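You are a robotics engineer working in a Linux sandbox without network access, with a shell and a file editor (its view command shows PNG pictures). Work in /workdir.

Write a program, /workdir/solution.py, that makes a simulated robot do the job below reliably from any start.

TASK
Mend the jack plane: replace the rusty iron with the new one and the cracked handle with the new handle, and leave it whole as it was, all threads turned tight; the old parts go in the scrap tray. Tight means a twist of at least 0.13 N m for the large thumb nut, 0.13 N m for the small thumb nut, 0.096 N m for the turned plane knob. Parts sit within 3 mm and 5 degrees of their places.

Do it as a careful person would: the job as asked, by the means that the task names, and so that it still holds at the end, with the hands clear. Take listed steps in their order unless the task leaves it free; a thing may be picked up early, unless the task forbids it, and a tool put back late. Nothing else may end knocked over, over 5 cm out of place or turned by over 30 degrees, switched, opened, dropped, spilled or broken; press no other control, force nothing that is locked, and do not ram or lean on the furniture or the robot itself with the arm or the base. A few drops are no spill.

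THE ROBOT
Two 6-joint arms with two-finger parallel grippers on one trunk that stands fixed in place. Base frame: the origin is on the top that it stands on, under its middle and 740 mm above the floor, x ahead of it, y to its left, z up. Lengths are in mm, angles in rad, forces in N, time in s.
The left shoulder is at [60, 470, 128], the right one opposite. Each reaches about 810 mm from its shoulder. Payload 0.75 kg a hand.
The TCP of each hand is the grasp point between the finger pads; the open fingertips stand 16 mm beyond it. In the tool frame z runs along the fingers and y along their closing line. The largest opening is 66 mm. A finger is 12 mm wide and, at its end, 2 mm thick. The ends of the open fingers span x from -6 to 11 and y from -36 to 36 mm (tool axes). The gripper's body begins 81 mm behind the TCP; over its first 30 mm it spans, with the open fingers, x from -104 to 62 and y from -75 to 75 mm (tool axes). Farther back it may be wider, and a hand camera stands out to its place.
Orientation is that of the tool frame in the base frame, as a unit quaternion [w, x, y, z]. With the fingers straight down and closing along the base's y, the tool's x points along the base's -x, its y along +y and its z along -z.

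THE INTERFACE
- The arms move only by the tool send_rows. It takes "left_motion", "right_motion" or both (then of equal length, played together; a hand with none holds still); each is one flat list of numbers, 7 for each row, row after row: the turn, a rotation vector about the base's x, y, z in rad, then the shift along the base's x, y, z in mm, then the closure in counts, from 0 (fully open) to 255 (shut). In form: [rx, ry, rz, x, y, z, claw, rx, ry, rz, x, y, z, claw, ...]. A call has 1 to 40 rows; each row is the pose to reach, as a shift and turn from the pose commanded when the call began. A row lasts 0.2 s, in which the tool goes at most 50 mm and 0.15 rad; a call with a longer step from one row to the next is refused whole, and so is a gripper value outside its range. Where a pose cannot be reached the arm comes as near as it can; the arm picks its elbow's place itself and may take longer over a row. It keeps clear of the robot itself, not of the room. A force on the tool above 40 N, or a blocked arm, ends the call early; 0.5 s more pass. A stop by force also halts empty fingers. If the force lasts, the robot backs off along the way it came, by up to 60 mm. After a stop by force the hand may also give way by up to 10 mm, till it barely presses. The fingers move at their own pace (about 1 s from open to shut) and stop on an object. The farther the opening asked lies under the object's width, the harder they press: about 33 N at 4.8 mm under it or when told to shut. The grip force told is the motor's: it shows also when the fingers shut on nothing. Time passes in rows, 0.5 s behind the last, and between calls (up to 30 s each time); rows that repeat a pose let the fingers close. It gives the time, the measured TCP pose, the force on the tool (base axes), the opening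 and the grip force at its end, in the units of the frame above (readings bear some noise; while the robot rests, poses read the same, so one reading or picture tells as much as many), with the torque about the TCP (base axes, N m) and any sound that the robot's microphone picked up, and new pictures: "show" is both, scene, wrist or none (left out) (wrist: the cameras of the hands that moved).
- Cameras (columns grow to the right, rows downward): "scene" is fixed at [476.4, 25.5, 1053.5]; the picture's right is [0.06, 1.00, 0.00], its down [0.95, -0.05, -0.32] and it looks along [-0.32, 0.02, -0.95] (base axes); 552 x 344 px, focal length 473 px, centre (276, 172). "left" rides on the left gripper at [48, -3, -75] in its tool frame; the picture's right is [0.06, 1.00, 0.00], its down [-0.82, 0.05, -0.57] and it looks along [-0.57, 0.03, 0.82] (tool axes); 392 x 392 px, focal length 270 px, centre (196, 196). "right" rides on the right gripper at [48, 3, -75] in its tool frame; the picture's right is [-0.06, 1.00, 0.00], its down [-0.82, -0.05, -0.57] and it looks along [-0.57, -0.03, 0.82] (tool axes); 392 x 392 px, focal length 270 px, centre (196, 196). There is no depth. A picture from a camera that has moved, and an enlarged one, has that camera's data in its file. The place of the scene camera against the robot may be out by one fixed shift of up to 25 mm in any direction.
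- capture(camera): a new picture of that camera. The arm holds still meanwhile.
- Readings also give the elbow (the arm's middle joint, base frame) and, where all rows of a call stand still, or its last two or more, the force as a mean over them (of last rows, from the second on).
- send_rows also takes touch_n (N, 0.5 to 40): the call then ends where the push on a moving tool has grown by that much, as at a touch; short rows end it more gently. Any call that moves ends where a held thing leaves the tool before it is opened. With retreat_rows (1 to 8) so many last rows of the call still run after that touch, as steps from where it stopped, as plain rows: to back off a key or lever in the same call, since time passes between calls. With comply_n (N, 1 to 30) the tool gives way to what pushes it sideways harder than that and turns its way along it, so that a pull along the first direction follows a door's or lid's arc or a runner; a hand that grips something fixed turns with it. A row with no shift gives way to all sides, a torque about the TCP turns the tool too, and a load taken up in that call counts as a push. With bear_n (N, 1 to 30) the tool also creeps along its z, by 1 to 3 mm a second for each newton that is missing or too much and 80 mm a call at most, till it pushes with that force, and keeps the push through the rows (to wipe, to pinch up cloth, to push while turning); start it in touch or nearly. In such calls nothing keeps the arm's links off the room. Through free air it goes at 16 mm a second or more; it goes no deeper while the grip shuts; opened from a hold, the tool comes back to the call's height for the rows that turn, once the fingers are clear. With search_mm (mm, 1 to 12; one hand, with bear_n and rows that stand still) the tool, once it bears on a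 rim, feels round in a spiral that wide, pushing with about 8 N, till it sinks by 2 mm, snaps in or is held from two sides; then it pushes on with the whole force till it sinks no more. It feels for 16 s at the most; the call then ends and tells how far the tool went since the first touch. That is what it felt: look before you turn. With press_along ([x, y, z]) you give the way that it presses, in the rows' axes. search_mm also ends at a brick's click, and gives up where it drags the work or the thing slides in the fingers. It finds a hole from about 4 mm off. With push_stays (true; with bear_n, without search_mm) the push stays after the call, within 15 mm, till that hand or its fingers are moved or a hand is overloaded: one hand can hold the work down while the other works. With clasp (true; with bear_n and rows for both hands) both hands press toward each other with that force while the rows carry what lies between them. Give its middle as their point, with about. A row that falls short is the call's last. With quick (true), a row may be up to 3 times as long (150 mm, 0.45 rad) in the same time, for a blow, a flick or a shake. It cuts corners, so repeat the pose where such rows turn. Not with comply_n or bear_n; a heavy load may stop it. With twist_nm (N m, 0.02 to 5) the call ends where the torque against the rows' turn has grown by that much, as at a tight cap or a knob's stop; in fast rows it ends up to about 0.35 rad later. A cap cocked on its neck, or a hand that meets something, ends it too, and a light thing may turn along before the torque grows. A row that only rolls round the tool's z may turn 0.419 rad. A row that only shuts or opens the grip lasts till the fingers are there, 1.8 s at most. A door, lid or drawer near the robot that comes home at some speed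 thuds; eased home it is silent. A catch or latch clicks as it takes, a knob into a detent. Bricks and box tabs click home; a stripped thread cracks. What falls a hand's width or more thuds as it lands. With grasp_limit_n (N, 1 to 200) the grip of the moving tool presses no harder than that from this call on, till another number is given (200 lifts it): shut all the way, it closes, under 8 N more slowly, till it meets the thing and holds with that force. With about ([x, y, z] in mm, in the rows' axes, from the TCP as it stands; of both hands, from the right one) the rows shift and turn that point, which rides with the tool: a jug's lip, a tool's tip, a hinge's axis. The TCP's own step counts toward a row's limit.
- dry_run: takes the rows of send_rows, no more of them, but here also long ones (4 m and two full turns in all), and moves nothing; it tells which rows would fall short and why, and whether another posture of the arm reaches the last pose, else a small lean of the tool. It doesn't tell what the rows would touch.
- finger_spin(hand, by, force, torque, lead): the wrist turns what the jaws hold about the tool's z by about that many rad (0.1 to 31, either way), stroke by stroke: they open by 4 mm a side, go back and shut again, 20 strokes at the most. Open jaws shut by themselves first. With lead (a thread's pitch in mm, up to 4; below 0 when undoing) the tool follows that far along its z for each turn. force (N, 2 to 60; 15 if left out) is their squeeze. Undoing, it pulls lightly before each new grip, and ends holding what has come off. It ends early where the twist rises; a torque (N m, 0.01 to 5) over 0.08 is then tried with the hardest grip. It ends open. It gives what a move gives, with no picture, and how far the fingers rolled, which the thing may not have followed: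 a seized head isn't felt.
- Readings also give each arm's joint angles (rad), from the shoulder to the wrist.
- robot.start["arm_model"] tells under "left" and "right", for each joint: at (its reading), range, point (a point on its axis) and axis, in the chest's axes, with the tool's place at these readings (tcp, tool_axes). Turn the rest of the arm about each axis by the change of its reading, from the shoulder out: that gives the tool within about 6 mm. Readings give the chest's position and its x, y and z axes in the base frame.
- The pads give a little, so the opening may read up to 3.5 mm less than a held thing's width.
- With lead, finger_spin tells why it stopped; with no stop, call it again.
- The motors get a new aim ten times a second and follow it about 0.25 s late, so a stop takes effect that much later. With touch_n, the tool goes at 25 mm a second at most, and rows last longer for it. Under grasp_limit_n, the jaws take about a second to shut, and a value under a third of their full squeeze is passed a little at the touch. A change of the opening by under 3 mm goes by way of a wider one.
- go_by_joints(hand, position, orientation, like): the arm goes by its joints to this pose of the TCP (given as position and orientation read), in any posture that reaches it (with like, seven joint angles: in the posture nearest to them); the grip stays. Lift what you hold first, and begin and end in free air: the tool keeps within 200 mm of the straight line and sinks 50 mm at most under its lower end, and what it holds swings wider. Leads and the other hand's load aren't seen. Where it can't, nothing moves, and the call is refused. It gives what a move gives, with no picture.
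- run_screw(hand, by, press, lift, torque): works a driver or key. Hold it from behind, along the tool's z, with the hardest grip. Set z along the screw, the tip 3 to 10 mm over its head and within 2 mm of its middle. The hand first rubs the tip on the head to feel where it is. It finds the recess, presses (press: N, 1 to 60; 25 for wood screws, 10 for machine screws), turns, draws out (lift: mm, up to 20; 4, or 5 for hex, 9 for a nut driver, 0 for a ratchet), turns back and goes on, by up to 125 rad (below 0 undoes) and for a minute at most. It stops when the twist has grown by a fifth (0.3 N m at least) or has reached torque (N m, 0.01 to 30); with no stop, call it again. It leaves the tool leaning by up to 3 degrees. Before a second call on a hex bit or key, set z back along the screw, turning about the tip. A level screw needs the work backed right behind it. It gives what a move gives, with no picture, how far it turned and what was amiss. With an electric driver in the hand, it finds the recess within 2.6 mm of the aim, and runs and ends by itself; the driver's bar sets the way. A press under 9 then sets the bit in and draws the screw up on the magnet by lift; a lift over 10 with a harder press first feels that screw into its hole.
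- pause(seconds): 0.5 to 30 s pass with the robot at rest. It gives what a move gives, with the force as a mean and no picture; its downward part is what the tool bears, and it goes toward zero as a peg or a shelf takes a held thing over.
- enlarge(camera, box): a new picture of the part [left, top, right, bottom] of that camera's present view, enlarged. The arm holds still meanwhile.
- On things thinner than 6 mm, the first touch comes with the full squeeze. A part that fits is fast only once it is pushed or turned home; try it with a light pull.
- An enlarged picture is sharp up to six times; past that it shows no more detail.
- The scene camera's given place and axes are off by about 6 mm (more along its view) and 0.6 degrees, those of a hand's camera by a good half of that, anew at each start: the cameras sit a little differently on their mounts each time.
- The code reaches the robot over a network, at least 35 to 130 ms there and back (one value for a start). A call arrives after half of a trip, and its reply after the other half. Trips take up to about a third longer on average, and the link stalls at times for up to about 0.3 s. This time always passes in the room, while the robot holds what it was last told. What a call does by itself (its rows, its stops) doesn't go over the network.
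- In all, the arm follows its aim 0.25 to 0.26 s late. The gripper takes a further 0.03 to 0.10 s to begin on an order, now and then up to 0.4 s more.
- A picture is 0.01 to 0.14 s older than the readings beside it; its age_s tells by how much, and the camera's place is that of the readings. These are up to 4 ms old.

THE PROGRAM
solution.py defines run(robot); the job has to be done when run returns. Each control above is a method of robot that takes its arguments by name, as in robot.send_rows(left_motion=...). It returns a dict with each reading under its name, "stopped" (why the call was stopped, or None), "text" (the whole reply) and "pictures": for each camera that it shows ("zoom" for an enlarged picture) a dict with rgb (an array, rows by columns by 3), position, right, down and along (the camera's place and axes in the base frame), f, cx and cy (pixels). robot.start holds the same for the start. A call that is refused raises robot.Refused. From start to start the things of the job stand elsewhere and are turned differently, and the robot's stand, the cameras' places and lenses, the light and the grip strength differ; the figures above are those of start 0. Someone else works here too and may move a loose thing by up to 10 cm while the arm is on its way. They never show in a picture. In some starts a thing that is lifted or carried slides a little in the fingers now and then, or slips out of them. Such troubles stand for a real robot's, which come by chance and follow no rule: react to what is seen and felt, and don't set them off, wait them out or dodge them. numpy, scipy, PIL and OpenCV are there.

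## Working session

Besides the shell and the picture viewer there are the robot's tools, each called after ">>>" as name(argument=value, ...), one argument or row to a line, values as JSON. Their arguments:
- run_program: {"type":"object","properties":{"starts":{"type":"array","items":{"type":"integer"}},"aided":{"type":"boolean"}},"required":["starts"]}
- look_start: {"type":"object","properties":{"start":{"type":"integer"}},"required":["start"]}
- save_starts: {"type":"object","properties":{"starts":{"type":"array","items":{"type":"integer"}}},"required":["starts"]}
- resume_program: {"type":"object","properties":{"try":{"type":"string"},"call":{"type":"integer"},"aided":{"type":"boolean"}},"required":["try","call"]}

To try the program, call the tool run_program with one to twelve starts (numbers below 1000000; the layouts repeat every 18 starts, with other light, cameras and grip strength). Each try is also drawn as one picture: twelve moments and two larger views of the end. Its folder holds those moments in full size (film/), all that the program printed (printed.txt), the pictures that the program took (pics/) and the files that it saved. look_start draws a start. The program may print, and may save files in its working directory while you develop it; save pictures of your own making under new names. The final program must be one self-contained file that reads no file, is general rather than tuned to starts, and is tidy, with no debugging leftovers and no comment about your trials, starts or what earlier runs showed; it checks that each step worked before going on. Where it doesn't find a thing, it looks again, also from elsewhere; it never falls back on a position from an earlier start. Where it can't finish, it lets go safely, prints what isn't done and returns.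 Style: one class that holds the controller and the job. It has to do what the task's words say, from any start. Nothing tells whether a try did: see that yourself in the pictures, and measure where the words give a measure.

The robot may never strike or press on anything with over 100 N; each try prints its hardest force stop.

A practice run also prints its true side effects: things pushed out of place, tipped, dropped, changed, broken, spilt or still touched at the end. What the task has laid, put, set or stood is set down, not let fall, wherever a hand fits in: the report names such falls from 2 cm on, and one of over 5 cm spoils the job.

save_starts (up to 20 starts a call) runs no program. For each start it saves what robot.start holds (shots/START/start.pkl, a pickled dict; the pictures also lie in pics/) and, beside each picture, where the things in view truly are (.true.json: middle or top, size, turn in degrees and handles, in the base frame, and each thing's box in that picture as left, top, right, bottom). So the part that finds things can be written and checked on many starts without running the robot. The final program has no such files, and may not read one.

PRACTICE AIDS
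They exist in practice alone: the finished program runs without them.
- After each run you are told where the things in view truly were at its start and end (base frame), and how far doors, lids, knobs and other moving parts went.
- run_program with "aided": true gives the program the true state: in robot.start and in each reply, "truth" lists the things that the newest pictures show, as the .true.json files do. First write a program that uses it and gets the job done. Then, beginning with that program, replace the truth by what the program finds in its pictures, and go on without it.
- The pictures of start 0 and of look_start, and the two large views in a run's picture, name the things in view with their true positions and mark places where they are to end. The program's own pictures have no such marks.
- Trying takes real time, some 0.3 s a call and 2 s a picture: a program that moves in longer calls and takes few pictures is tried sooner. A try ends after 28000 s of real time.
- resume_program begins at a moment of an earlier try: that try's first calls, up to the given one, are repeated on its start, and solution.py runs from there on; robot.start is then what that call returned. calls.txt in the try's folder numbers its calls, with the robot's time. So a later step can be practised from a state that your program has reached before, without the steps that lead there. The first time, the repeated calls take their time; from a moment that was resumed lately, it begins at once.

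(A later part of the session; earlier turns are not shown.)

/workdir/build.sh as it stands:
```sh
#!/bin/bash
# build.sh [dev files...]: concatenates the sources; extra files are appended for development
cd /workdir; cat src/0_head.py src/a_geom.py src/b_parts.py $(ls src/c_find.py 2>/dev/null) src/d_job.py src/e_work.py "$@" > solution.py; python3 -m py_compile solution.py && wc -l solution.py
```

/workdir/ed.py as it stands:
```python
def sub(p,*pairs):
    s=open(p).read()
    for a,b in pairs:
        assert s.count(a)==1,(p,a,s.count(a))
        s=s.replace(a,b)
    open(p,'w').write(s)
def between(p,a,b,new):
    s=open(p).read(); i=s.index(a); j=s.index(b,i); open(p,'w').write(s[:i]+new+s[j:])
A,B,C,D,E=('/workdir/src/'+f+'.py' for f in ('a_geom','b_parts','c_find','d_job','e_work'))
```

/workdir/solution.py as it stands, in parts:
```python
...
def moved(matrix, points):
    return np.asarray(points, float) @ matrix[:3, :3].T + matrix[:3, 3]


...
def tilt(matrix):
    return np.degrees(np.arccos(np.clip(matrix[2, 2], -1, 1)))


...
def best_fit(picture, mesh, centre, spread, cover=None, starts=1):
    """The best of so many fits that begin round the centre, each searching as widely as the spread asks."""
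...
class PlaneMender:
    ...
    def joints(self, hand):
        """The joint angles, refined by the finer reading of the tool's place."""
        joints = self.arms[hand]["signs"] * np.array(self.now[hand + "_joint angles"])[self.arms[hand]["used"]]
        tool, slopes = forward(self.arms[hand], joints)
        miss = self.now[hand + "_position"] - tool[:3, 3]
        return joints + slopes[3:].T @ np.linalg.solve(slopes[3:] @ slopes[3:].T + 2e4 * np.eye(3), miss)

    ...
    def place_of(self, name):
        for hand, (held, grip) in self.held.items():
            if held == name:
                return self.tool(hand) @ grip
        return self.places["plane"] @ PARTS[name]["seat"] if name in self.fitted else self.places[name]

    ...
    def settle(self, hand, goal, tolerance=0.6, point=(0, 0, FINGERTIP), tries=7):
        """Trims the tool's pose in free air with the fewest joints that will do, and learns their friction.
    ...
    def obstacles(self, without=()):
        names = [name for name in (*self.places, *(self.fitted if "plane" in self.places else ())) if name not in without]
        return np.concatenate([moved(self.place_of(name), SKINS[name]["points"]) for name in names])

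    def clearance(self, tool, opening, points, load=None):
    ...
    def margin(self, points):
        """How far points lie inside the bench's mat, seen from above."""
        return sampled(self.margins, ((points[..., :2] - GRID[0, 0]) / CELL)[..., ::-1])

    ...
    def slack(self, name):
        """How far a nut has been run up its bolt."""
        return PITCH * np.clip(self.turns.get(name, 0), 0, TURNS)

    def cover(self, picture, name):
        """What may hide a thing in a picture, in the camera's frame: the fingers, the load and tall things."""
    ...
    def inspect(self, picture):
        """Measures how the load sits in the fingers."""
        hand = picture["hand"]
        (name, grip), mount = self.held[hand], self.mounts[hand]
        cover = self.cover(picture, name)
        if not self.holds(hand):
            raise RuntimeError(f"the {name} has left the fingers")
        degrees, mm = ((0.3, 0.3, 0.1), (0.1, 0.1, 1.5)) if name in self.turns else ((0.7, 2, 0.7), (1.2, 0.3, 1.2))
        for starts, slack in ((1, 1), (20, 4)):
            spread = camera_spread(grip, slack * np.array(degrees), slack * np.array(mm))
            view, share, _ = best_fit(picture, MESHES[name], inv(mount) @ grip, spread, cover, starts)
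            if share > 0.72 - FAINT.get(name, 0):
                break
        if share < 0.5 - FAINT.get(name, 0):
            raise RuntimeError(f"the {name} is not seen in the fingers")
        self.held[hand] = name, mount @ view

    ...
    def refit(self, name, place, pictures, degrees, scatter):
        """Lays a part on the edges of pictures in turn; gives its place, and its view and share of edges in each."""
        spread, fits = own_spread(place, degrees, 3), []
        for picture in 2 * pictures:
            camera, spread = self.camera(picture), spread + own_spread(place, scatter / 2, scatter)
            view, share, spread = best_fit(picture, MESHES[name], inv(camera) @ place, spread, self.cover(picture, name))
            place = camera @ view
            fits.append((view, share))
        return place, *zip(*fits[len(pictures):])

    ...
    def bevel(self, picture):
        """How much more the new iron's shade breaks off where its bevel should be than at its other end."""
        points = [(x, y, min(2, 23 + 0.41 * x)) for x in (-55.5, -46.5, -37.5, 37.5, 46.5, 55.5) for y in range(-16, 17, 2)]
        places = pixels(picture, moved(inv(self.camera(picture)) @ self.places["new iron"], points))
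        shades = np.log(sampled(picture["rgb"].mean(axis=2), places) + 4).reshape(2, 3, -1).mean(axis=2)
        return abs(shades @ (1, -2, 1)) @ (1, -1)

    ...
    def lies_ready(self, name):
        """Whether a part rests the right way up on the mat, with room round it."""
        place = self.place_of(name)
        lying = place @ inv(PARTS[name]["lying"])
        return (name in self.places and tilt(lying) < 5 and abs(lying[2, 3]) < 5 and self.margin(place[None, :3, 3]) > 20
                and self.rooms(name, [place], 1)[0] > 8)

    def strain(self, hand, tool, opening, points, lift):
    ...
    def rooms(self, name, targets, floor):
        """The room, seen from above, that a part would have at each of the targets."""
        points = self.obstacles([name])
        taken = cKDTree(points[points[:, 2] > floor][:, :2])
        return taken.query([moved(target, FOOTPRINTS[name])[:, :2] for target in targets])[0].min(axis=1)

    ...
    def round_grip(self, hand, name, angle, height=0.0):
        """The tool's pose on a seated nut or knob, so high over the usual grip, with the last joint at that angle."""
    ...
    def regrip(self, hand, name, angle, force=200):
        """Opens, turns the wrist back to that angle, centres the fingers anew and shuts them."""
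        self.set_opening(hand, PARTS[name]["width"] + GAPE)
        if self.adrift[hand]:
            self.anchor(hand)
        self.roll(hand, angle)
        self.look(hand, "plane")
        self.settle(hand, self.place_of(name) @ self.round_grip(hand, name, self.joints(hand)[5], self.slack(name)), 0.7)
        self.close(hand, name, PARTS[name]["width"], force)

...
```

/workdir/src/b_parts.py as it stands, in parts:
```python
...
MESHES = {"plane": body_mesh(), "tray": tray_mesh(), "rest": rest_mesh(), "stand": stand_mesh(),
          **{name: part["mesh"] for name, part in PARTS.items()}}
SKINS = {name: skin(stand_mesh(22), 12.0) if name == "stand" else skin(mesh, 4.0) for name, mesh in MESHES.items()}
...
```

```bash
cd /workdir && python3 - <<'EOF'
from ed import *
sub(D,('''        names = [name for name in (*self.places, *(self.fitted if "plane" in self.places else ())) if name not in without]
        return np.concatenate([moved(self.place_of(name), SKINS[name]["points"]) for name in names])
''','''        names = (*self.places, *(self.fitted if "plane" in self.places else ()))
        return np.concatenate([moved(self.place_of(name), SKINS[name]["points"])
                               for name in names if name not in without])
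'''),
('''            view, share, spread = best_fit(picture, MESHES[name], inv(camera) @ place, spread, self.cover(picture, name))
''','''            cover = self.cover(picture, name)
            view, share, spread = best_fit(picture, MESHES[name], inv(camera) @ place, spread, cover)
'''),
('''        points = [(x, y, min(2, 23 + 0.41 * x)) for x in (-55.5, -46.5, -37.5, 37.5, 46.5, 55.5) for y in range(-16, 17, 2)]
''','''        points = [(x, y, min(2, 23 + 0.41 * x))
                  for x in (-55.5, -46.5, -37.5, 37.5, 46.5, 55.5) for y in range(-16, 17, 2)]
'''))
sub(E,('''        return (name in self.places and tilt(lying) < 5 and abs(lying[2, 3]) < 5 and self.margin(place[None, :3, 3]) > 20
                and self.rooms(name, [place], 1)[0] > 8)
''','''        return (name in self.places and tilt(lying) < 5 and abs(lying[2, 3]) < 5
                and self.margin(place[None, :3, 3]) > 20 and self.rooms(name, [place], 1)[0] > 8)
'''),
('''        self.settle(hand, self.place_of(name) @ self.round_grip(hand, name, self.joints(hand)[5], self.slack(name)), 0.7)
''','''        grip = self.round_grip(hand, name, self.joints(hand)[5], self.slack(name))
        self.settle(hand, self.place_of(name) @ grip, 0.7)
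'''))
EOF
./build.sh; awk 'length>120 {print FILENAME": "FNR": "length}' solution.py; cat src/b_parts.py
```

```text
2051 solution.py


# --------------------------------------------------------------------------- the things (mm)
UP, DOWN = (0, 0, 1), (0, 0, -1)
STUD, ROD, KNOB, SOLE, RAMP, COLLAR = -16.3, 97.7, -120.3, 5.6, 12.0, 16.2


def body_mesh():
    """The bare plane: its origin is the middle of the sole, and x runs from the toe to the heel."""
    wall = [(-150, 0), (150, 0), (150, 7.6), (13.3, 10.3), (-14.6, 21.1), (-41.1, 26.3), (-60.2, 26.3),
            (-80.6, 22.1), (-105.4, 10.1), (-150, 7.1)]
    return joined(prism(wall, 24.6, 28, STEEL), prism(wall, -28, -24.6, STEEL),
                  block((-150, 150), (-24.6, 24.6), (0, SOLE), PLAIN),
                  prism([(-51, SOLE), (20.3, SOLE), (20.3, 21.3), (-51, 6.2)], -24.5, 24.5, PLAIN),
                  placed(lathe([(3, 12), (3, 50.3), (1.9, 52)], PLAIN, 12, 50), pose((STUD, 0, 0))),
                  placed(lathe([(3, 6), (3, 106.3), (1.9, 108)], PLAIN, 12, 50), pose((ROD, 0, 0))))


def knob_mesh():
    return lathe([(14, 0), (13.9, 3), (10.1, 10), (9.3, 14), (11, 20), (18.7, 32), (20.15, 38), (17.5, 46),
                  (10.7, 50), (5, 51)], WOOD, 32)


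def iron_mesh(tone):
    blade = prism([(-60, -2), (60, -2), (60, 2), (-51, 2), (-60, -1.7)], -23.7, 23.7, tone)
    return joined(blade, mark(circle(4, 2.05), UP, HOLE), mark([(-51, -23.7, 2.02), (-51, 23.7, 2.02)], UP, PLAIN))


def cap_mesh():
    mesh = prism([(-42.7, -9.6), (29.7, 6.5), (30.1, 16.8), (17.9, 24.2), (-14.5, 24.4), (-29.9, 11.3),
                  (-42.8, -6.3)], -21.85, 21.85, RED)
    mesh["sharp"][:] = True
    return joined(mesh, mark(circle(4, 24.5), UP, HOLE),
                  placed(mark(circle(4, -0.2), DOWN, HOLE), pose(pitch=-12.5)))


def nut_mesh(radius):
    return joined(lathe([(COLLAR / 2, 0), (COLLAR / 2, 4.2)], BRASS),
                  lathe([(radius, 4.2), (radius, 12.6), (radius - 0.7, 13.5)], BRASS),
                  mark(circle(radius - 0.5, 13.4), UP, HOLE), mark(circle(3.1, 13.55), UP, HOLE),
                  mark(circle(3.1, -0.05), DOWN, HOLE))


def handle_mesh(tone):
    profile = [(-39.4, 0), (39, 0), (40.1, 8), (28.5, 15.8), (14.5, 71.4), (15.8, 79.6), (28.1, 87.2), (29.1, 93.4),
               (-17.2, 94.1), (-23.2, 85.8), (-21.9, 68.4), (-11.7, 25.7), (-19.5, 15.1), (-39, 11.6)]
    return joined(prism(profile, -11.9, 11.9, tone, 1.1), mark(circle(4, 94), UP, HOLE))


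def rest_mesh():
    """The rest, in the frame of the iron that lies on it."""
    return joined(block((-39, -31), (-25, 85), (-14, -2), GREY), block((31, 39), (-25, 85), (-14, -2), GREY))


def tray_mesh():
    walls = [block((-85, 85), (y - 1.5, y + 1.5), (4, 28), GREY) for y in (-108.5, 108.5)]
    walls += [block((x - 1.5, x + 1.5), (-107, 107), (4, 28), GREY) for x in (-83.5, 83.5)]
    return joined(block((-85, 85), (-110, 110), (0, 4), GREY), *walls)


def stand_mesh(margin=0):
    """The robot's trunk and the feet of its arms, with the margin that the controller keeps round these."""
    trunk = loft([circle(radius, z) + (x, 0, 0) for radius, x, z in
                  ((46 + 0.7 * margin, 0, 0), (46 + 0.7 * margin, 0, 45), (40, 0, 55), (40, 0, 100), (26, -4, 101),
                   (26, -105, 500))], DARK)
    foot = lathe([(105 + margin, 0), (105 + margin, 22 + 2.3 * margin), (65 + margin, 23 + 2.3 * margin),
                  (65 + margin, 90 + margin), (50, 170)], DARK)
    return joined(trunk, placed(foot, pose((60, 470, 0))), placed(foot, pose((60, -470, 0))))


def finger_mesh(opening):
    sections = ((15.2, 8.4, -1.5, 0, 1.8), (0, 11.4, -6.9, 1.44, 8.6), (-30, 17.4, -17.8, 4.4, 21.8),
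                (-50, 21, -25, 6.4, 31))
    return joined(*[loft([[(x, side * (opening / 2 + y), z) for x, y in ((near, inner), (far, inner), (far, outer),
                                                                          (near, outer))]
                          for z, near, far, inner, outer in sections], DARK, 179) for side in (1, -1)])


def gripping(shift, yaw=0.0, lean=0.0):
    """The tool's pose with its fingertips at a point: straight down, then leant about the closing line."""
    return pose(shift, yaw, lean) @ np.diag([-1.0, 1, -1, 1]) @ pose((0, 0, -FINGERTIP))


def grips_across(shift, leans):
    """Grips that close along the part's y, with the camera on either side, and what speaks against each."""
    return [(gripping(shift, yaw, lean if yaw == 0 else -lean) @ pose((-PAD_MIDDLE, 0, 0)), cost)
            for lean, cost in leans for yaw in (0, 180)]


def grips_by_waist():
    """Grips that close across a handle's waist, from all sides: with them a handle that lies is stood up."""
    return [(pose((1.5, 0, 45), 0, -13.7) @ gripping((0, 0, slide), yaw, side * lean) @ pose((-PAD_MIDDLE, 0, 4)), 3.0)
            for yaw, side, lean, slide in product((90, -90), (1, -1), (30, 45, 60, 75, 90, 135), (0, 7, -10))]


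def grips_round(height, leans=(0,), cost=0.0, step=20):
    """Grips on a round thing's axis from all sides; where they lean, the pads' middle is on it and the tips past it."""
    return [(gripping((0, 0, height), yaw, lean)
             @ pose((-PAD_MIDDLE * (lean % 180 != 0), 0, 6 * np.sin(np.radians(lean)) ** 2)), cost)
            for lean in leans for yaw in range(0, 360, step)]


IRON_SEAT = pose((STUD - 0.4, 0, 15.5), 0, -RAMP)
SLANTS = ((45, 4), (-45, 4), (135, 4), (-135, 4))
NUT = {"lying": pose(), "weight": 0.4, "torque": 0.13,
       "grips": grips_round(2.5) + grips_round(7, (0, 20, -20), 3.5, 30) + grips_round(11, (180, 160, -160), 4, 30)
       + grips_round(8, (45, -45, 135, -135), 4, 30) + grips_round(8, (90, -90), 4, 180)
       + grips_round(3.5, (180, 165, -165), 6, 30)}
DISC, ON_REST = pose((0, 0, 8.85)), pose((0, 0, 14))
IRON = {"seat": IRON_SEAT, "lying": pose((0, 0, 2)), "width": 47.4, "entry": 39.5, "weight": 1.74,
        "grips": grips_across((47.5, 0, -6), ((0, 0), (-12, 0.3))) + grips_across((47.5, 0, -1.2), ((0, 2),))
        + grips_across((0, 0, -6), ((0, 3), (15, 3.2), (-15, 3.2)))
        + [grip for x, lean in product((0, -20, 20, -45, -54, 54), (0, 25, -25))
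           for grip in grips_across((x, 0, -1.2), ((lean, 4 + abs(x) / 40 + abs(lean) / 20),))]}
HANDLE = {"seat": pose((ROD, 0, 6)), "lying": pose(), "width": 23.8, "waist": 40.3, "entry": 102, "weight": 0.7,
          "grips": grips_across((0, 0, 66), ((0, 0), (20, 0.6), (-20, 0.6))) + grips_by_waist()
          + [grip for z, lean in product((25, 45, 70), (35, 50, 65, 90, 120))
             for grip in grips_across((0, 0, z), ((lean, 4), (-lean, 4)))]}
PARTS = {
    "large nut": {**NUT, "mesh": nut_mesh(14.9), "seat": pose((STUD, 0, 43)), "width": 29.6, "entry": 9},
    "small nut": {**NUT, "mesh": nut_mesh(11), "seat": pose((ROD, 0, 100)), "width": 22, "entry": 8},
    "knob": {"mesh": knob_mesh(), "seat": pose((KNOB, 0, 6)), "width": 40, "grips": grips_round(32), "torque": 0.096},
    "cap": {"mesh": cap_mesh(), "seat": pose((STUD, 0, 17.8)), "lying": pose((0, 0, 0.1), 0, 12.5), "width": 43.7,
            "waist": 23.6, "entry": 34.5, "weight": 3.0,
            "grips": grips_across((-2, 0, 11), ((0, 0), (20, 3), (-20, 3), (160, 4), (-160, 4), *SLANTS))
            + [grip for x, z in ((-2, 16), (-20, 8), (15, 13)) for grip in grips_across((x, 0, z), ((0, 3.5), *SLANTS))]
            + [(pose((5, 0, 12.5), 0, -6, roll) @ gripping((0, 0, 6), yaw, lean) @ pose((-PAD_MIDDLE, 0, 0)), 4)
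               for roll, yaw, lean in product((90, -90), (0, 180), (0, 35, -35, 50, -50))]},
    "rusty iron": {**IRON, "mesh": iron_mesh(RUST)},
    "new iron": {**IRON, "mesh": iron_mesh(STEEL)},
    "cracked handle": {**HANDLE, "mesh": handle_mesh(ASH)},
    "new handle": {**HANDLE, "mesh": handle_mesh(WOOD)},
}
MESHES = {"plane": body_mesh(), "tray": tray_mesh(), "rest": rest_mesh(), "stand": stand_mesh(),
          **{name: part["mesh"] for name, part in PARTS.items()}}
SKINS = {name: skin(stand_mesh(22), 12.0) if name == "stand" else skin(mesh, 4.0) for name, mesh in MESHES.items()}
FOOTPRINTS = {name: SKINS[name]["points"][::len(SKINS[name]["points"]) // 60] for name in PARTS}


def resting(name):
    """The ways in which a thing may rest on the bench, the usual one first."""
    if name not in PARTS:
        return [pose()]
    if "iron" in name:
        return [PARTS[name]["lying"]]
    turns = [pose(pitch=90), pose(pitch=-90)] if "nut" in name else [pose(roll=90), pose(roll=-90)]
    turns = [pose(pitch=88)] * (name == "cap") + turns + [pose(pitch=97.3), pose(pitch=-102)] * ("handle" in name)
    turns += [pose(roll=180)] * ("handle" not in name)
    return [PARTS[name]["lying"], *(pose((0, 0, -moved(turn, MESHES[name]["a"])[:, 2].min())) @ turn for turn in turns)]


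def posture(name, place):
    """The way of resting that is nearest to that place, and by how many degrees it is off."""
    rest = min(resting(name), key=lambda rest: tilt(place @ inv(rest)))
    return rest, tilt(place @ inv(rest))


def levelled(name, place, floor=0.0):
    """The nearest place at which a thing rests flat on a floor at that height."""
    rest = posture(name, place)[0]
    return pose((*place[:2, 3], floor), heading(place @ inv(rest))) @ rest


def usual(name, place):
    """Of the places at which a part looks the same, the one with a nut's y level or with an iron's face up."""
    if "nut" in name:
        return place @ pose(yaw=np.degrees(np.arctan2(place[2, 1], place[2, 0])))
    return place @ pose(roll=180 * ("iron" in name and tilt(place) > 90))


def squared(name, grip):
    """The same grip, with a nut counted as turned so that the fingers close along its y."""
    return pose(yaw=np.degrees(np.arctan2(grip[0, 1], grip[1, 1])) * ("nut" in name)) @ grip


def span(name, grip):
    """A part's width between the fingers."""
    if "nut" in name and grip[2, 2] > 0.9 and moved(grip, (0, 0, FINGERTIP))[2] < 5.2:
        return COLLAR
    return PARTS[name]["waist" if "waist" in PARTS[name] and abs(grip[1, 1]) < 0.5 else "width"]


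def landing(name, target, grip):
    """The tool's pose for setting a part down at the target, raised where the fingertips would touch first."""
    tips = moved(target @ grip, [(x, y, FINGERTIP) for x in (-2, 8) for y in (-30, 30)])[:, 2].min()
    floor = min(moved(target, MESHES[name]["a"])[:, 2].min(), 4)
    return pose((0, 0, max(floor + 2 - tips, 0))) @ target @ grip


# --------------------------------------------------------------------------- the arms
STIFFNESS = 1000 * np.array([43, 265, 227, 10, 37, 10.4])
HAND_BOXES = (((-28, -76, -118), (28, 76, -81)), ((-104, -27, -160), (0, 27, -93)), ((0, -16, -105), (63, 16, -69)),
              ((-45, -45, -250), (45, 45, -100)))
HAND_CORNERS = np.array([corner for box in HAND_BOXES for corner in product(*zip(*box))] + [(0, 0, FINGERTIP)])


def arm_of(model, chest):
    """The six turning joints of an arm in the base frame, with the first and the last counted alike on both arms."""
    used = [k for k, axis in enumerate(model["axis"]) if norm(axis) > 0.5]
    axes = unit(np.array(model["axis"])[used])
    tool = pose(np.add(model["tcp"], chest))
    tool[:3, :3] = Rotation.from_matrix(np.transpose(model["tool_axes"])).as_matrix()
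    signs = np.sign([-axes[0, 2], 1, 1, 1, 1, -axes[5] @ tool[:3, 2]])
    axes *= signs[:, None]
    return {"used": used, "signs": signs, "at": signs * np.array(model["at"])[used], "tool": tool, "axes": axes,
            "range": np.sort(signs[:, None] * np.array(model["range"])[used]), "elbow room": 25,
            "points": np.array(model["point"])[used] + chest, "cross": np.cross(np.eye(3), axes[:, None])}


def forward(arm, joints):
    """The tool's pose, and how it turns and shifts with each joint."""
    angles = (joints - arm["at"])[:, None, None]
    turns = np.eye(3) + np.sin(angles) * arm["cross"] + (1 - np.cos(angles)) * (arm["cross"] @ arm["cross"])
    links = np.tile(np.eye(4), (6, 1, 1))
    links[:, :3, :3], links[:, :3, 3] = turns, arm["points"] - np.einsum("kij,kj->ki", turns, arm["points"])
    frames = np.array(list(accumulate(links, np.matmul)))
    tool = frames[-1] @ arm["tool"]
    axes = np.einsum("kij,kj->ki", frames[:, :3, :3], arm["axes"])
    points = np.einsum("kij,kj->ki", frames[:, :3, :3], arm["points"]) + frames[:, :3, 3]
    return tool, np.c_[axes, np.cross(axes, tool[:3, 3] - points)].T


def bent(arm, joints, errors):
    """The tool's true pose, given the errors: joint offsets, sag, the tool's seat and the shoulder's place."""
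    slopes = forward(arm, joints)[1]
    tool = forward(arm, joints + errors[:6] + errors[6:12] * slopes[5] / 400)[0] @ nudge(errors[12:18])
    tool[:3, 3] += errors[18:]
    return tool, slopes


def gap(start, end):
    """The turn and the shift, in base axes, that lead from one pose to another."""
    return np.r_[turn_of(end[:3, :3] @ start[:3, :3].T), end[:3, 3] - start[:3, 3]]


def leeway(arm, joints, give=0):
    """How far a posture keeps from the joints' limits, a straight wrist and the wall, in tenths of a rad or in cm.

    The last two may be neared by as much as give."""
    slopes = forward(arm, joints)[1]
    elbow_out = np.cross(slopes[3:, 1] - slopes[3:, 2], slopes[:3, 1])[1] * np.sign(arm["points"][1, 1])
    return min(*10 * (joints - arm["range"][:, 0]), *10 * (arm["range"][:, 1] - joints),
               10 * (joints[4] - 0.27) + give, (arm["elbow room"] - elbow_out) / 10 + give)


def backward(arm, goal, errors, near=None, give=0):
    """The joint angles that bring the tool to the goal, or None; the last joint may stop a little short."""
    out = goal[:3, 3] - 200 * goal[:3, 2] - arm["points"][1]
    if not 150 < norm(out) < 596:
        return None
    if near is None:
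        joints = np.array([-np.arctan2(out[1], out[0]), 0.2, 1.5, 0, 1.4, 0])
        joints[5] = -np.radians(heading(inv(forward(arm, joints)[0]) @ goal))
    else:
        joints = np.array(near)
    for _ in range(25):
        tool, slopes = bent(arm, joints, errors)
        step = np.linalg.solve(slopes, gap(tool, goal))
        joints += step / max(1, abs(step).max() / 0.6)
        if abs(step).max() < 1e-4:
            angle = (joints[5] + np.pi) % (2 * np.pi) - np.pi
            joints[5] = np.clip(angle, *(arm["range"][5] + (0.03, -0.03)))
            return joints if leeway(arm, joints, give) > 0.2 and abs(angle - joints[5]) < 0.08 else None
    return None


def friction(arm, joints):
    """How far the aim must lead each joint to move it down (first row) or up (second row)."""
    reach = abs(forward(arm, joints)[1][5, 1])
    return np.array([[-3.5, -5 - 0.078 * reach, -11.5, -1.5, -2.2, -3], [3, -5, 0, 1.5, 2.2, 3]]) / 1000


def quietest_step(slopes, miss):
    """The step of some of the joints that leaves the least miss, given that each moved joint scatters."""
    steps = [np.linalg.lstsq(slopes * chosen, miss, rcond=None)[0] * chosen
             for chosen in np.array(list(product((0, 1), repeat=6)))[1:]]
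    scatter = (0.0016 * norm(slopes, axis=0)) ** 2
    return min(steps, key=lambda step: norm(slopes @ step - miss) ** 2 + scatter @ (step != 0))


def hand_gaps(points, opening):
    """The least distance of points, given in the tool's frame, from the fingers and from the rest of the hand."""
    x, y, z = points[:, 0], abs(points[:, 1]), points[:, 2]
    back = FINGERTIP - z
    fingers = np.max([-back, -81 - z, opening / 2 - y, 0.92 * (y - opening / 2 - 2.5 - 0.42 * back),
                      x - 9 - 0.19 * back, 0.94 * (-x - 3 - 0.34 * back)], axis=0)
    return fingers.min(initial=99), min(box_gap(points, low, high) for low, high in HAND_BOXES)


def passes(name, grip):
    """Whether the open fingers get to that grip without touching the part on their way."""
    return all(min(hand_gaps(moved(inv(grip @ pose((0, 0, -back))), SKINS[name]["points"]),
                             span(name, grip) + GAPE)) > 2.5 - 2 * ("nut" in name) for back in (0, 15, 30, 50))


def box_gap(points, low, high):
    beyond = np.maximum(np.subtract(low, points), np.subtract(points, high))
    return (norm(np.maximum(beyond, 0), axis=1) + np.minimum(beyond.max(axis=1), 0)).min(initial=99)
```

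```bash
cd /workdir && cat src/c_find.py; cat src/x_dbg.py src/x_drop.py src/x_probe.py
```

```text
# --------------------------------------------------------------------------- finding things
NEUTRAL = np.array([0.095, 0.045])  # log(red / green) and log(blue / green) of grey, against the mat
HUES = {MAT: -NEUTRAL, RED: np.array([0.8, -0.1]), WOOD: np.array([0.36, -0.32]), RUST: np.array([0.42, -0.22]),
        BRASS: np.array([0.17, -0.4])}
CELL = 5.0
GRID = np.stack(np.meshgrid(np.arange(-260, 500, CELL), np.arange(-620, 620, CELL), indexing="ij"), axis=-1)


def fit_mount(shots, mount):
    """The camera's pose on the tool that best explains pictures of the fingers at known openings."""
    sets, centre, best = [], inv(mount), (mount, 0.0)
    for picture, opening in shots:
        mesh = finger_mesh(opening)
        tips = np.minimum(mesh["a"][:, 2], mesh["b"][:, 2]) > -31
        mesh.update({key: mesh[key][tips] for key in ("a", "b", "one", "two", "sharp", "tone")})
        sets.append((dict(picture, rgb=picture["rgb"][:round(picture["cy"] + 0.24 * picture["f"])]), mesh))
    for shift in product((0, -3, 3), (0, -3, 3), (0, -6, 6)):
        view, spread, shares = pose(shift) @ centre, camera_spread(centre, 0.35, (2.5, 2.5, 5)), []
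        for picture, mesh in sets:
            view, share, spread = fit_edges([picture], mesh, view, spread, None, (8, 4, 2), None if shares else centre)
            shares.append(share)
        best = max(best, (inv(view), np.mean(shares)), key=lambda fit: fit[1])
        if best[1] > 0.97:
            break
    return best


def silhouette(picture, mesh, margin=0, tone=None):
    """The pixels that a mesh in the camera's frame covers, or only its faces of one tone, with a margin."""
    mask = np.zeros(picture["rgb"].shape[:2], np.uint8)
    shown = (mesh["triangles"][..., 2].min(axis=1) > 5) & ((mesh["paint"] == tone) | (tone is None))
    for corners in pixels(picture, mesh["triangles"][shown]):
        cv2.fillConvexPoly(mask, np.clip(corners, -9000, 9000).round().astype(np.int32), 1)
    return cv2.dilate(mask, np.ones((2 * margin + 1,) * 2, np.uint8)) > 0


def from_above(picture, camera, image, height=0.0):
    """An image of the picture's size laid on the grid at that height; zero where the camera sees it badly or not."""
    points = np.dstack([GRID, np.full(GRID.shape[:2], height)])
    seen = moved(inv(camera), points)
    places = pixels(picture, seen)
    steep = norm(points[..., :2] - camera[:2, 3], axis=2) < 2.2 * (camera[2, 3] - height)
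    return sampled(image.astype(np.float32), places) * (within(picture, places) & (seen[..., 2] > 20) & steep)


def tone_maps(picture, camera, blind):
    """How well each pixel suits each tone, from 0 to 1. The greenest of the bench near the robot is the mat."""
    logs = np.log(cv2.GaussianBlur(picture["rgb"].astype(np.float32), (0, 0), 0.9) + 4)
    colours = np.dstack([logs[..., 0] - logs[..., 1], logs[..., 2] - logs[..., 1], logs[..., 1]])
    bench = from_above(picture, camera, ~blind & (colours[..., 2] > 3.6)) * (norm(GRID / (1, 1.7), axis=2) < 360) > 0.99
    samples = np.stack([from_above(picture, camera, colours[..., k])[bench] for k in range(3)], axis=1)
    samples = samples if len(samples) > 20 else colours.reshape(-1, 3)
    redness = samples @ (2, 1, 0)
    colours -= np.median(samples[redness <= np.percentile(redness, 8) + 0.08], axis=0)
    chroma, brightness = colours[..., :2] - NEUTRAL, colours[..., 2]
    maps = {}
    for tone, hue in HUES.items():
        depth = np.clip(chroma @ hue / (hue @ hue), 0.6, 1.4)[..., None]
        maps[tone] = np.exp(-(norm(chroma - depth * hue, axis=2) / (0.06 + 0.07 * norm(hue))) ** 4)
    colourless = norm(chroma, axis=2) < 0.17
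    maps[MAT] *= (chroma @ unit(NEUTRAL) < -0.5 * norm(NEUTRAL)) & (logs.min(axis=2) < 5.46)
    maps[GREY] = colourless * (1 - maps[MAT]) * (brightness > -1)
    maps[STEEL] = maps[GREY] * np.clip(2 + 3 * brightness, 0, 1)
    maps[ASH] = maps[GREY] * np.clip(chroma @ (20, -20) - 0.1, 0, 1)
    maps[PALE] = maps[GREY] * (brightness > 0.3)
    maps[DARK] = maps[PLAIN] = colourless * np.clip(-1 - 5 * brightness, 0, 1)
    return {tone: suits.astype(np.float16) for tone, suits in maps.items()}


def probes(mesh):
    """Points, tones and weights by which to spot a thing from above: some on each of its tones, some round it."""
    surface = skin(mesh, 3.0)
    points, paint = surface["points"], surface["paint"]
    near = cKDTree(points[:, :2]).query(points[:, :2], 12)[1]
    shown = paint[near[np.arange(len(points)), points[near, 2].argmax(axis=1)]] == paint
    groups = [(points[shown & (paint == tone)], tone) for tone in set(paint[shown])]
    groups = [(group[::1 + len(group) // 60], tone) for group, tone in groups if len(group) > 30 and tone != PLAIN]
    around = (points[::7, None, :2] + circle(11, 0, 8)[:, :2]).reshape(-1, 2)
    around = around[cKDTree(points[:, :2]).query(around)[0] > 9]
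    weights = [0.65 / len(groups)] * len(groups) + [0.35]
    groups.append((np.c_[around, np.zeros(len(around))][::1 + len(around) // 60], MAT))
    return [(point, tone, weight / len(group)) for (group, tone), weight in zip(groups, weights) for point in group]


def sightings(picture, camera, evidence, mesh, yaws):
    """The places where the tones speak most for a mesh that rests on the bench, with their scores."""
    marks, layers, scores = probes(mesh), {}, []
    for yaw in yaws:
        score, turn = np.zeros(GRID.shape[:2], np.float32), pose(yaw=yaw)[:2, :3] / CELL
        for point, tone, weight in marks:
            key = tone, round(point[2] / 8)
            if key not in layers:
                layer = from_above(picture, camera, evidence[tone], 8.0 * key[1])
                layer = (layer + cv2.dilate(layer, np.ones((3, 3)))) / 2
                layers[key] = np.pad(np.minimum(layer, 0.3 if tone == MAT else 1), 40)
            row, column = np.round(turn @ point + 40).astype(int)
            score += weight * layers[key][row:row + len(score), column:column + score.shape[1]]
        scores.append(score)
    scores, found = np.array(scores), []
    for _ in range(4):
        turn, row, column = np.unravel_index(scores.argmax(), scores.shape)
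        found.append((scores.max(), pose((*GRID[row, column], 0), yaws[turn])))
        alike = abs((yaws - yaws[turn] + 180) % 360 - 180) < 35
        scores[alike, max(row - 5, 0):row + 6, max(column - 5, 0):column + 6] = -1
    return found


def coverage(views, surface, places):
    """How much a surface covers, at each of many places, of what speaks for it in the views, less what is against."""
    total = 0
    for picture, camera, evidence in views:
        seen = (inv(camera) @ places)[:, :3].transpose(0, 2, 1)
        points = surface["points"] @ seen[:, :3] + seen[:, 3:]
        areas = np.maximum(-(surface["facing"] @ seen[:, :3] * unit(points)).sum(axis=2), 0)
        spots = pixels(picture, points)
        total += (areas * sampled(evidence, spots) * within(picture, spots)).mean(axis=1)
    lowest = (places[:, 2, :3] @ surface["points"].T).min(axis=1) + places[:, 2, 3]
    return total + 0.02 * np.minimum(lowest + 3, 0)


def climb(score, places, widths, radius):
    """Steps each of the places uphill in the score, and drops the worst and the alike on the way; the best first."""
    dice = np.random.default_rng(0)
    for width in widths:
        ways = np.linalg.qr(dice.normal(size=(6, 6)))[0] * width * np.repeat((1, 0.7 * radius), 3)
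        steps = np.array([nudge(way) for way in (np.zeros(6), *ways, *-ways)])
        scores = np.array([score(places @ step) for step in steps])
        places = (places @ steps[scores.argmax(axis=0)])[np.argsort(-scores.max(axis=0))]
        alike = np.einsum("aij,bij->ab", places[:, :3, :3], places[:, :3, :3]) > 2.93
        places = places[~np.tril(alike, -1).any(axis=1)][:len(places) * 7 // 8 + 2]
    return places


def tumbles(views, surface, allowed):
    """Distinct places, in any posture, at which a surface best covers its tone in views from several sides."""
    middle, heights = surface["points"].mean(axis=0), np.arange(5, 110, 10)
    surface = dict(surface, points=surface["points"] - middle)
    score, radius = partial(coverage, views, surface), norm(surface["points"], axis=1).mean()
    votes = np.array([sum(cv2.GaussianBlur(from_above(picture, camera, np.maximum(evidence, -0.1), height), (0, 0),
                                           0.5 * radius / CELL) for picture, camera, evidence in views) * allowed
                      for height in heights])
    level, row, column = np.unravel_index(votes.argmax(), votes.shape)
    places = np.tile(pose((*GRID[row, column], heights[level])), (300, 1, 1))
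    places[:, :3, :3] = Rotation.from_quat(np.random.default_rng(0).normal(size=(300, 4))).as_matrix()
    places = climb(score, places, np.geomspace(0.5, 0.1, 20), radius)
    halves = [np.eye(4), *(nudge(np.r_[np.pi * axis, 0, 0, 0]) for axis in np.linalg.svd(surface["points"])[2])]
    places = np.array([place @ half for place in places[:8] for half in halves])
    return climb(score, places, np.geomspace(0.25, 0.02, 30), radius)[:10] @ pose(-middle)


def halved(picture):
    return dict(picture, rgb=cv2.resize(picture["rgb"], None, fx=0.5, fy=0.5, interpolation=cv2.INTER_AREA),
                **{key: picture[key] / 2 for key in ("f", "cx", "cy")})


def ribbing(picture, view):
    """How well the face that a nut turns to the camera bears out the view: only its top is ribbed up to the hole."""
    facing = -view[:3, 2] @ unit(view[:3, 3])
    rings = np.array([circle(radius, 13.5 * (facing > 0), 90) for radius in np.arange(4.4, 7, 0.4)])
    shades = cv2.GaussianBlur(np.log(picture["rgb"].mean(axis=2) + 4), (0, 0), 1)
    roughness = np.median(abs(np.diff(sampled(shades, pixels(picture, moved(view, rings))), axis=1)))
    return facing ** 3 * np.clip(np.log((roughness + 1e-4) / 0.012), -1, 1)


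def likeness(picture, evidence, mesh):
    """How well the tones in and round its silhouette bear out a mesh in the camera's frame, from -1 to 1."""
    tones = set(mesh["paint"])
    inside = silhouette(picture, mesh)
    agreed = np.max([np.where(silhouette(picture, mesh, 0, tone), evidence[tone], -1) for tone in tones], axis=0)
    beside = silhouette(picture, mesh, 6) & ~silhouette(picture, mesh, 2)
    if not inside.any() or not beside.any():
        return -1.0
    unlike = np.where(evidence[MAT] > 0, 1, -np.max([np.maximum(evidence[tone], 0) for tone in tones], axis=0))
    framed = within(picture, pixels(picture, mesh["a"])).mean()
    return framed * (0.6 * agreed[inside].mean() + 0.4 * unlike[beside].mean())


# ---- development only
import pickle, time, traceback, builtins, base64
np.set_printoptions(suppress=True, linewidth=200, precision=2)
DBG = {"n": 0, "log": [], "m": None, "tag": "", "quiet": 0, "k": 0, "out": open('log.txt', 'w')}
def dprint(*a): builtins.print(*a, file=DBG['out'], flush=True)
def print(*a):
    m = DBG['m']; dprint('!!!!', *a); builtins.print(f"[{m.robot.n}]", *a)
    if 'Mishap' in str(a[0]): dprint(''.join(traceback.format_exc().split('\n')[1::1][k] + '\n' for k, l in enumerate(traceback.format_exc().split('\n')[1:]) if 'File' in l and ', in g' not in l).replace('File', '').replace('solution.py', ''))
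def ddraw(c, mesh, view, cover, tag, s=2):
    im = cv2.resize(np.ascontiguousarray(c['rgb']), None, fx=s, fy=s, interpolation=cv2.INTER_CUBIC)
    for u, v in (outline(c, mesh, view, cover, 3, 3000)['places'] + .5) * s - .5:
        cv2.circle(im, (int(u * 16), int(v * 16)), 12, (0, 255, 255), -1, cv2.LINE_AA, 4)
    cv2.putText(im, tag, (5, 18), 0, .6, (255, 255, 0), 2)
    cv2.imwrite(f"o{DBG['n']:03d}.jpg", im[..., ::-1]); DBG['n'] += 1
_best_fit = best_fit
def best_fit(picture, mesh, centre, spread, cover=None, starts=1):
    r = _best_fit(picture, mesh, centre, spread, cover, starts); d = step_of(inv(centre) @ r[0])
    if 'candidates' not in DBG['tag'] and 'tumbled' not in DBG['tag'] and 'poise' not in DBG['tag']:
        dprint(f"   fit o{DBG['n']:03d} {DBG['tag']} share {r[1]:.2f} step", np.degrees(d[:3]).round(1), d[3:].round(1))
        ddraw(picture, mesh, r[0], cover, f"{DBG['n']} {DBG['tag']} {r[1]:.2f}")
    return r
class Spy:
    def __init__(s, robot): s.r = robot; s.start = robot.start; s.Refused = robot.Refused; s.n = 0
    def __getattr__(s, k):
        f = getattr(s.r, k)
        def g(**kw):
            r = f(**kw); s.n += 1
            DBG['log'].append((s.n, k, {a: b for a, b in kw.items()}, {a: b for a, b in r.items() if a not in ('pictures',)}))
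            odd = [l for l in r.get('text', '').split('\n') if not l.startswith(('left_', 'right_', 'chest', 'time', 'left joints', 'right joints', 'truth', 'picture'))]
            if r.get('stopped') or k != 'dry_run' and any('heard' in l or 'leant' in l or 'press' in l or 'reach' in l for l in odd): dprint(f'  [{s.n}]', k, {a: b for a, b in kw.items() if 'motion' not in a}, 'STOP', ' / '.join(odd)[:300])
            return r
        return g
def wrap(name, show=lambda *a, **k: ''):
    f = getattr(PlaneMender, name)
    def g(self, *a, **k):
        DBG['tag'] = name + ' ' + ' '.join(x for x in a if isinstance(x, str))
        tag = DBG['tag']; n0 = self.robot.n
        r = f(self, *a, **k); DBG['tag'] = ''
        t = show(self, r, *a, **k)
        if t is not None: dprint(f"[{n0}-{self.robot.n} t{self.now['time']:.0f}]", tag, t)
        return r
    g.__name__ = name
    setattr(PlaneMender, name, g)
def _miss(self, r, hand, goal, *a, **k):
    g = gap(self.tool(hand), goal)
    return f"at {goal[:3, 3].round(0)} miss {np.degrees(g[:3]).round(1)} {g[3:].round(1)} F {self.now[hand + '_contact_force']} w {self.opening(hand)}"
def _pl(P): return f"{P[:3, 3].round(1)} y{heading(P):.1f} t{tilt(P):.1f}"
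TN = {'plane': 'jack plane', 'tray': 'scrap tray', 'new iron': 'new iron', 'new handle': 'new handle', 'cap': 'lever cap', 'large nut': 'large thumb nut', 'small nut': 'small thumb nut', 'rusty iron': 'rusty iron', 'cracked handle': 'cracked handle', 'knob': 'turned plane knob'}
def tru(m, *names):
    return ' | '.join(f"{t['name'][:9]} {t['centre']} {t['yaw']} {t['tilt']}".replace('.0', '') for t in m.now.get('truth', []) if 'centre' in t and t['name'] in [TN.get(n) for n in names])
for _n in ('settle', 'glide', 'travel'): wrap(_n, _miss)
wrap('thread', lambda m, r, hand, name, *a, **k: f"h {m.height(name):.1f} off {(inv(m.places['plane'] @ PARTS[name]['seat']) @ m.place_of(name))[:2, 3].round(1)} F {m.now[hand + '_contact_force']}")
for _n in ('confirm', 'inspect'): wrap(_n, lambda *a, **k: None)
wrap('candidates', lambda m, r, name, *a: ' ; '.join(_pl(c[0]) for c in r[:3]) + ' TRUE ' + tru(m, name))
wrap('study', lambda m, r, hand, name: f"{r} {_pl(m.place_of(name))} fitted {name in m.fitted} TRUE {tru(m, name)}")
wrap('gauge', lambda m, r, name, *a: 'None' if r is None else _pl(inv(m.places['plane'] @ PARTS[name]['seat']) @ r))
wrap('plan', lambda m, r, *a, **k: None if 'place' in k else 'None' if r is None else f"{r[0]} tool tilt {180 - tilt(m.place_of(a[0]) @ r[1]):.0f} -> {_pl(r[2])}")
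wrap('chart', lambda m, r, *a: cv2.imwrite('chart.png', np.uint8(np.clip(128 + m.margins, 0, 255) * (abs(m.margins) > 6))) and str([m.arms[h]['elbow room'] for h in HANDS]))
wrap('look', lambda m, r, hand, name: tru(m, name, DBG.get('part')) + (f" grip {np.degrees(turn_of(inv(DBG['g0']) @ m.held[hand][1])).round(1)} {m.held[hand][1][:3, 3].round(1)} h {m.height(m.held[hand][0]):.1f}" if hand in m.held else ''))
wrap('take', lambda m, r, hand, *a: DBG.update(g0=m.held[hand][1]) or str(m.held[hand][1][:3, 3]))
wrap('tug', lambda m, r, hand: f"{r} F {m.now[hand + '_contact_force']}")
wrap('close', lambda m, r, hand, *a: f"w {m.opening(hand)} G {m.now[hand + '_grasp_force']}")
wrap('roll', lambda m, r, hand, *a, **k: f"{r} j5 {m.joints(hand)[5]:.3f} lag {m.aims[hand][5] - m.joints(hand)[5]:.3f} Tz {m.now[hand + '_torque'][2]} F {m.now[hand + '_contact_force']} turns {m.turns.get(DBG.get('part'), 0):.2f}")
wrap('anchor', lambda m, r, hand: f"{m.tool(hand)[:3, 3]} F {m.now[hand + '_contact_force']}")
wrap('poise', lambda m, r, name, *a: f"{_pl(r)} {tru(m, name)}")
wrap('tumbled', lambda m, r, name, *a: ' ; '.join(_pl(c[0]) for c in r[:2]))
wrap('wrist_for', lambda m, r, *a: f"{r[0]} {r[1]:.1f} {r[2]:.1f}")
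def save(m, name):
    pickle.dump((DBG['k'], m.robot.n, {a: b for a, b in m.__dict__.items() if a not in ('robot', 'now', 'grips')} | ({'pictures': []} if DBG['k'] > 2 else {'pictures': [{a: b for a, b in p.items() if a not in ('soft', 'tones')} for p in m.pictures]}), DBG.get('g0')), open(name, 'wb'))
_attempt, _recover = PlaneMender.attempt, PlaneMender.recover
def attempt(m, step, name):
    k = DBG['k']
    if k < DBG.get('first', 0) or (k >= globals().get('LAST', 99) and step.__name__ != 'withdraw'): DBG['k'] += 1; return True
    save(m, f'state{k}.pkl'); DBG['part'] = name
    dprint(f'==== {k} {step.__name__} {name} call {m.robot.n} t {m.now["time"]} real {time.strftime("%X")}')
    if DBG.pop('recover', 0): m.recover(name)
    r = _attempt(m, step, name); DBG['k'] += 1
    return r
def recover(m, name, tries=1):
    save(m, f"state{DBG['k']}r{m.robot.n}.pkl"); dprint('---- recover', name, m.lost); _recover(m, name, tries)
PlaneMender.attempt, PlaneMender.recover = attempt, recover
def run(robot):
    if "STATE" in globals():
        m = PlaneMender.__new__(PlaneMender); m.robot = Spy(robot); m.now = robot.start
        DBG['first'], m.robot.n, d, DBG['g0'] = pickle.loads(base64.b64decode(STATE)); m.failures = Counter(); m.widths = {h: PARTS[n]["width"] - 1.5 for h, (n, _) in d["held"].items()}; m.__dict__.update(d); m.grips = {name: [grip for grip in part["grips"] if passes(name, grip[0])] for name, part in PARTS.items()}; DBG['recover'] = globals().get('RECOVER', 0)
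    else: m = PlaneMender(Spy(robot))
    DBG['m'] = m
    try:
        exp(m) if 'exp' in globals() else m.mend()
        if 'after' in globals(): after(m)
    except Exception: builtins.print(traceback.format_exc()[-1500:]); dprint(traceback.format_exc()); save(m, 'crash.pkl')
    pickle.dump(DBG['log'], open('log.pkl', 'wb'))
wrap('wring', lambda m, r, hand, *a: f"{r:.2f} j5 {m.joints(hand)[5]:.3f} F {m.now[hand + '_contact_force']} G {m.now[hand + '_grasp_force']} " + ' '.join(f"{x[3][hand + '_torque'][2]:.2f}" for x in DBG['log'][-18:]) + ' ' + tru(m, 'plane', DBG['part']))


_send = PlaneMender.send
def send(m, hand, aims, **o):
    if 'rng' not in DBG: DBG['rng'] = np.random.default_rng(int(abs(sum(m.robot.start['pictures']['scene']['position'])) * 100)); DBG['drops'] = []
    rng = DBG['rng']
    if hand in m.held and len(aims) > 14 and not o and m.held[hand][0] not in DBG['drops'] and len(DBG['drops']) < DROPS and not m.on_bolt(m.held[hand][0]) and norm((m.tool(hand, aims[-1]) - m.tool(hand))[:2, 3]) > 40 and rng.random() < CHANCE:
        k = rng.integers(4, min(len(aims) - 4, 18) if rng.random() < 0.7 else len(aims) - 4); name = m.held[hand][0]; DBG['drops'].append(name)
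        origin = forward(m.arms[hand], m.aims[hand])[0]; w = 255 * (1 - (m.opening(hand) + 8) / 66)
        if k > 34: _send(m, hand, aims[:k - 10]); aims = aims[k - 10:]; k = 10; origin = forward(m.arms[hand], m.aims[hand])[0]
        rows = [np.r_[gap(origin, forward(m.arms[hand], a)[0]), 255 if i < k - 2 else w] for i, a in enumerate(aims[:k + 3])]
        m.now = m.robot.send_rows(**{hand + '_motion': np.ravel(rows).tolist()}); m.aims[hand] = aims[k + 2]
        _send(m, hand, [m.aims[hand]])
        raise RuntimeError(f"INJECTED drop of {name} from {m.place_of(name)[:3, 3].round()}")
    return _send(m, hand, aims, **o)
PlaneMender.send = send
DROPS, CHANCE = 4, 0.4


def after(m):
    def yaw(name):
        T = {t['name']: t for t in m.now['truth'] if 'centre' in t}
        return (T[TN[name]]['yaw'] - T['jack plane']['yaw']) % 360
    for name in ("large nut", "small nut"):
        if name not in m.fitted: continue
        DBG['part'] = name
        hand, low, high = m.wrist_for(name)
        m.approach(hand, name, m.round_grip(hand, name, 0.3))
        m.close(hand, name, PARTS[name]["width"])
        m.photo(hand); y0 = yaw(name); out = []
        for k in range(5):
            for i in range(4):
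                m.send(hand, [m.aims[hand] - np.clip((0.1 + 0.04 * k - m.now[hand + '_torque'][2]) / 14, -0.005, 0.02) * np.eye(6)[5]] * 2); out.append(f"{m.now[hand + '_torque'][2]:.2f}")
            m.photo(hand); out.append(f"[{(y0 - yaw(name) + 180) % 360 - 180:.0f}]")
        dprint('PROBE', name, ' '.join(out))
        m.set_opening(hand, PARTS[name]["width"] + GAPE); m.rise(hand, 40)
    m.park(m.busy)
```

```bash
cd /workdir && ./build.sh src/x_dbg.py
```

```text
2146 solution.py
```

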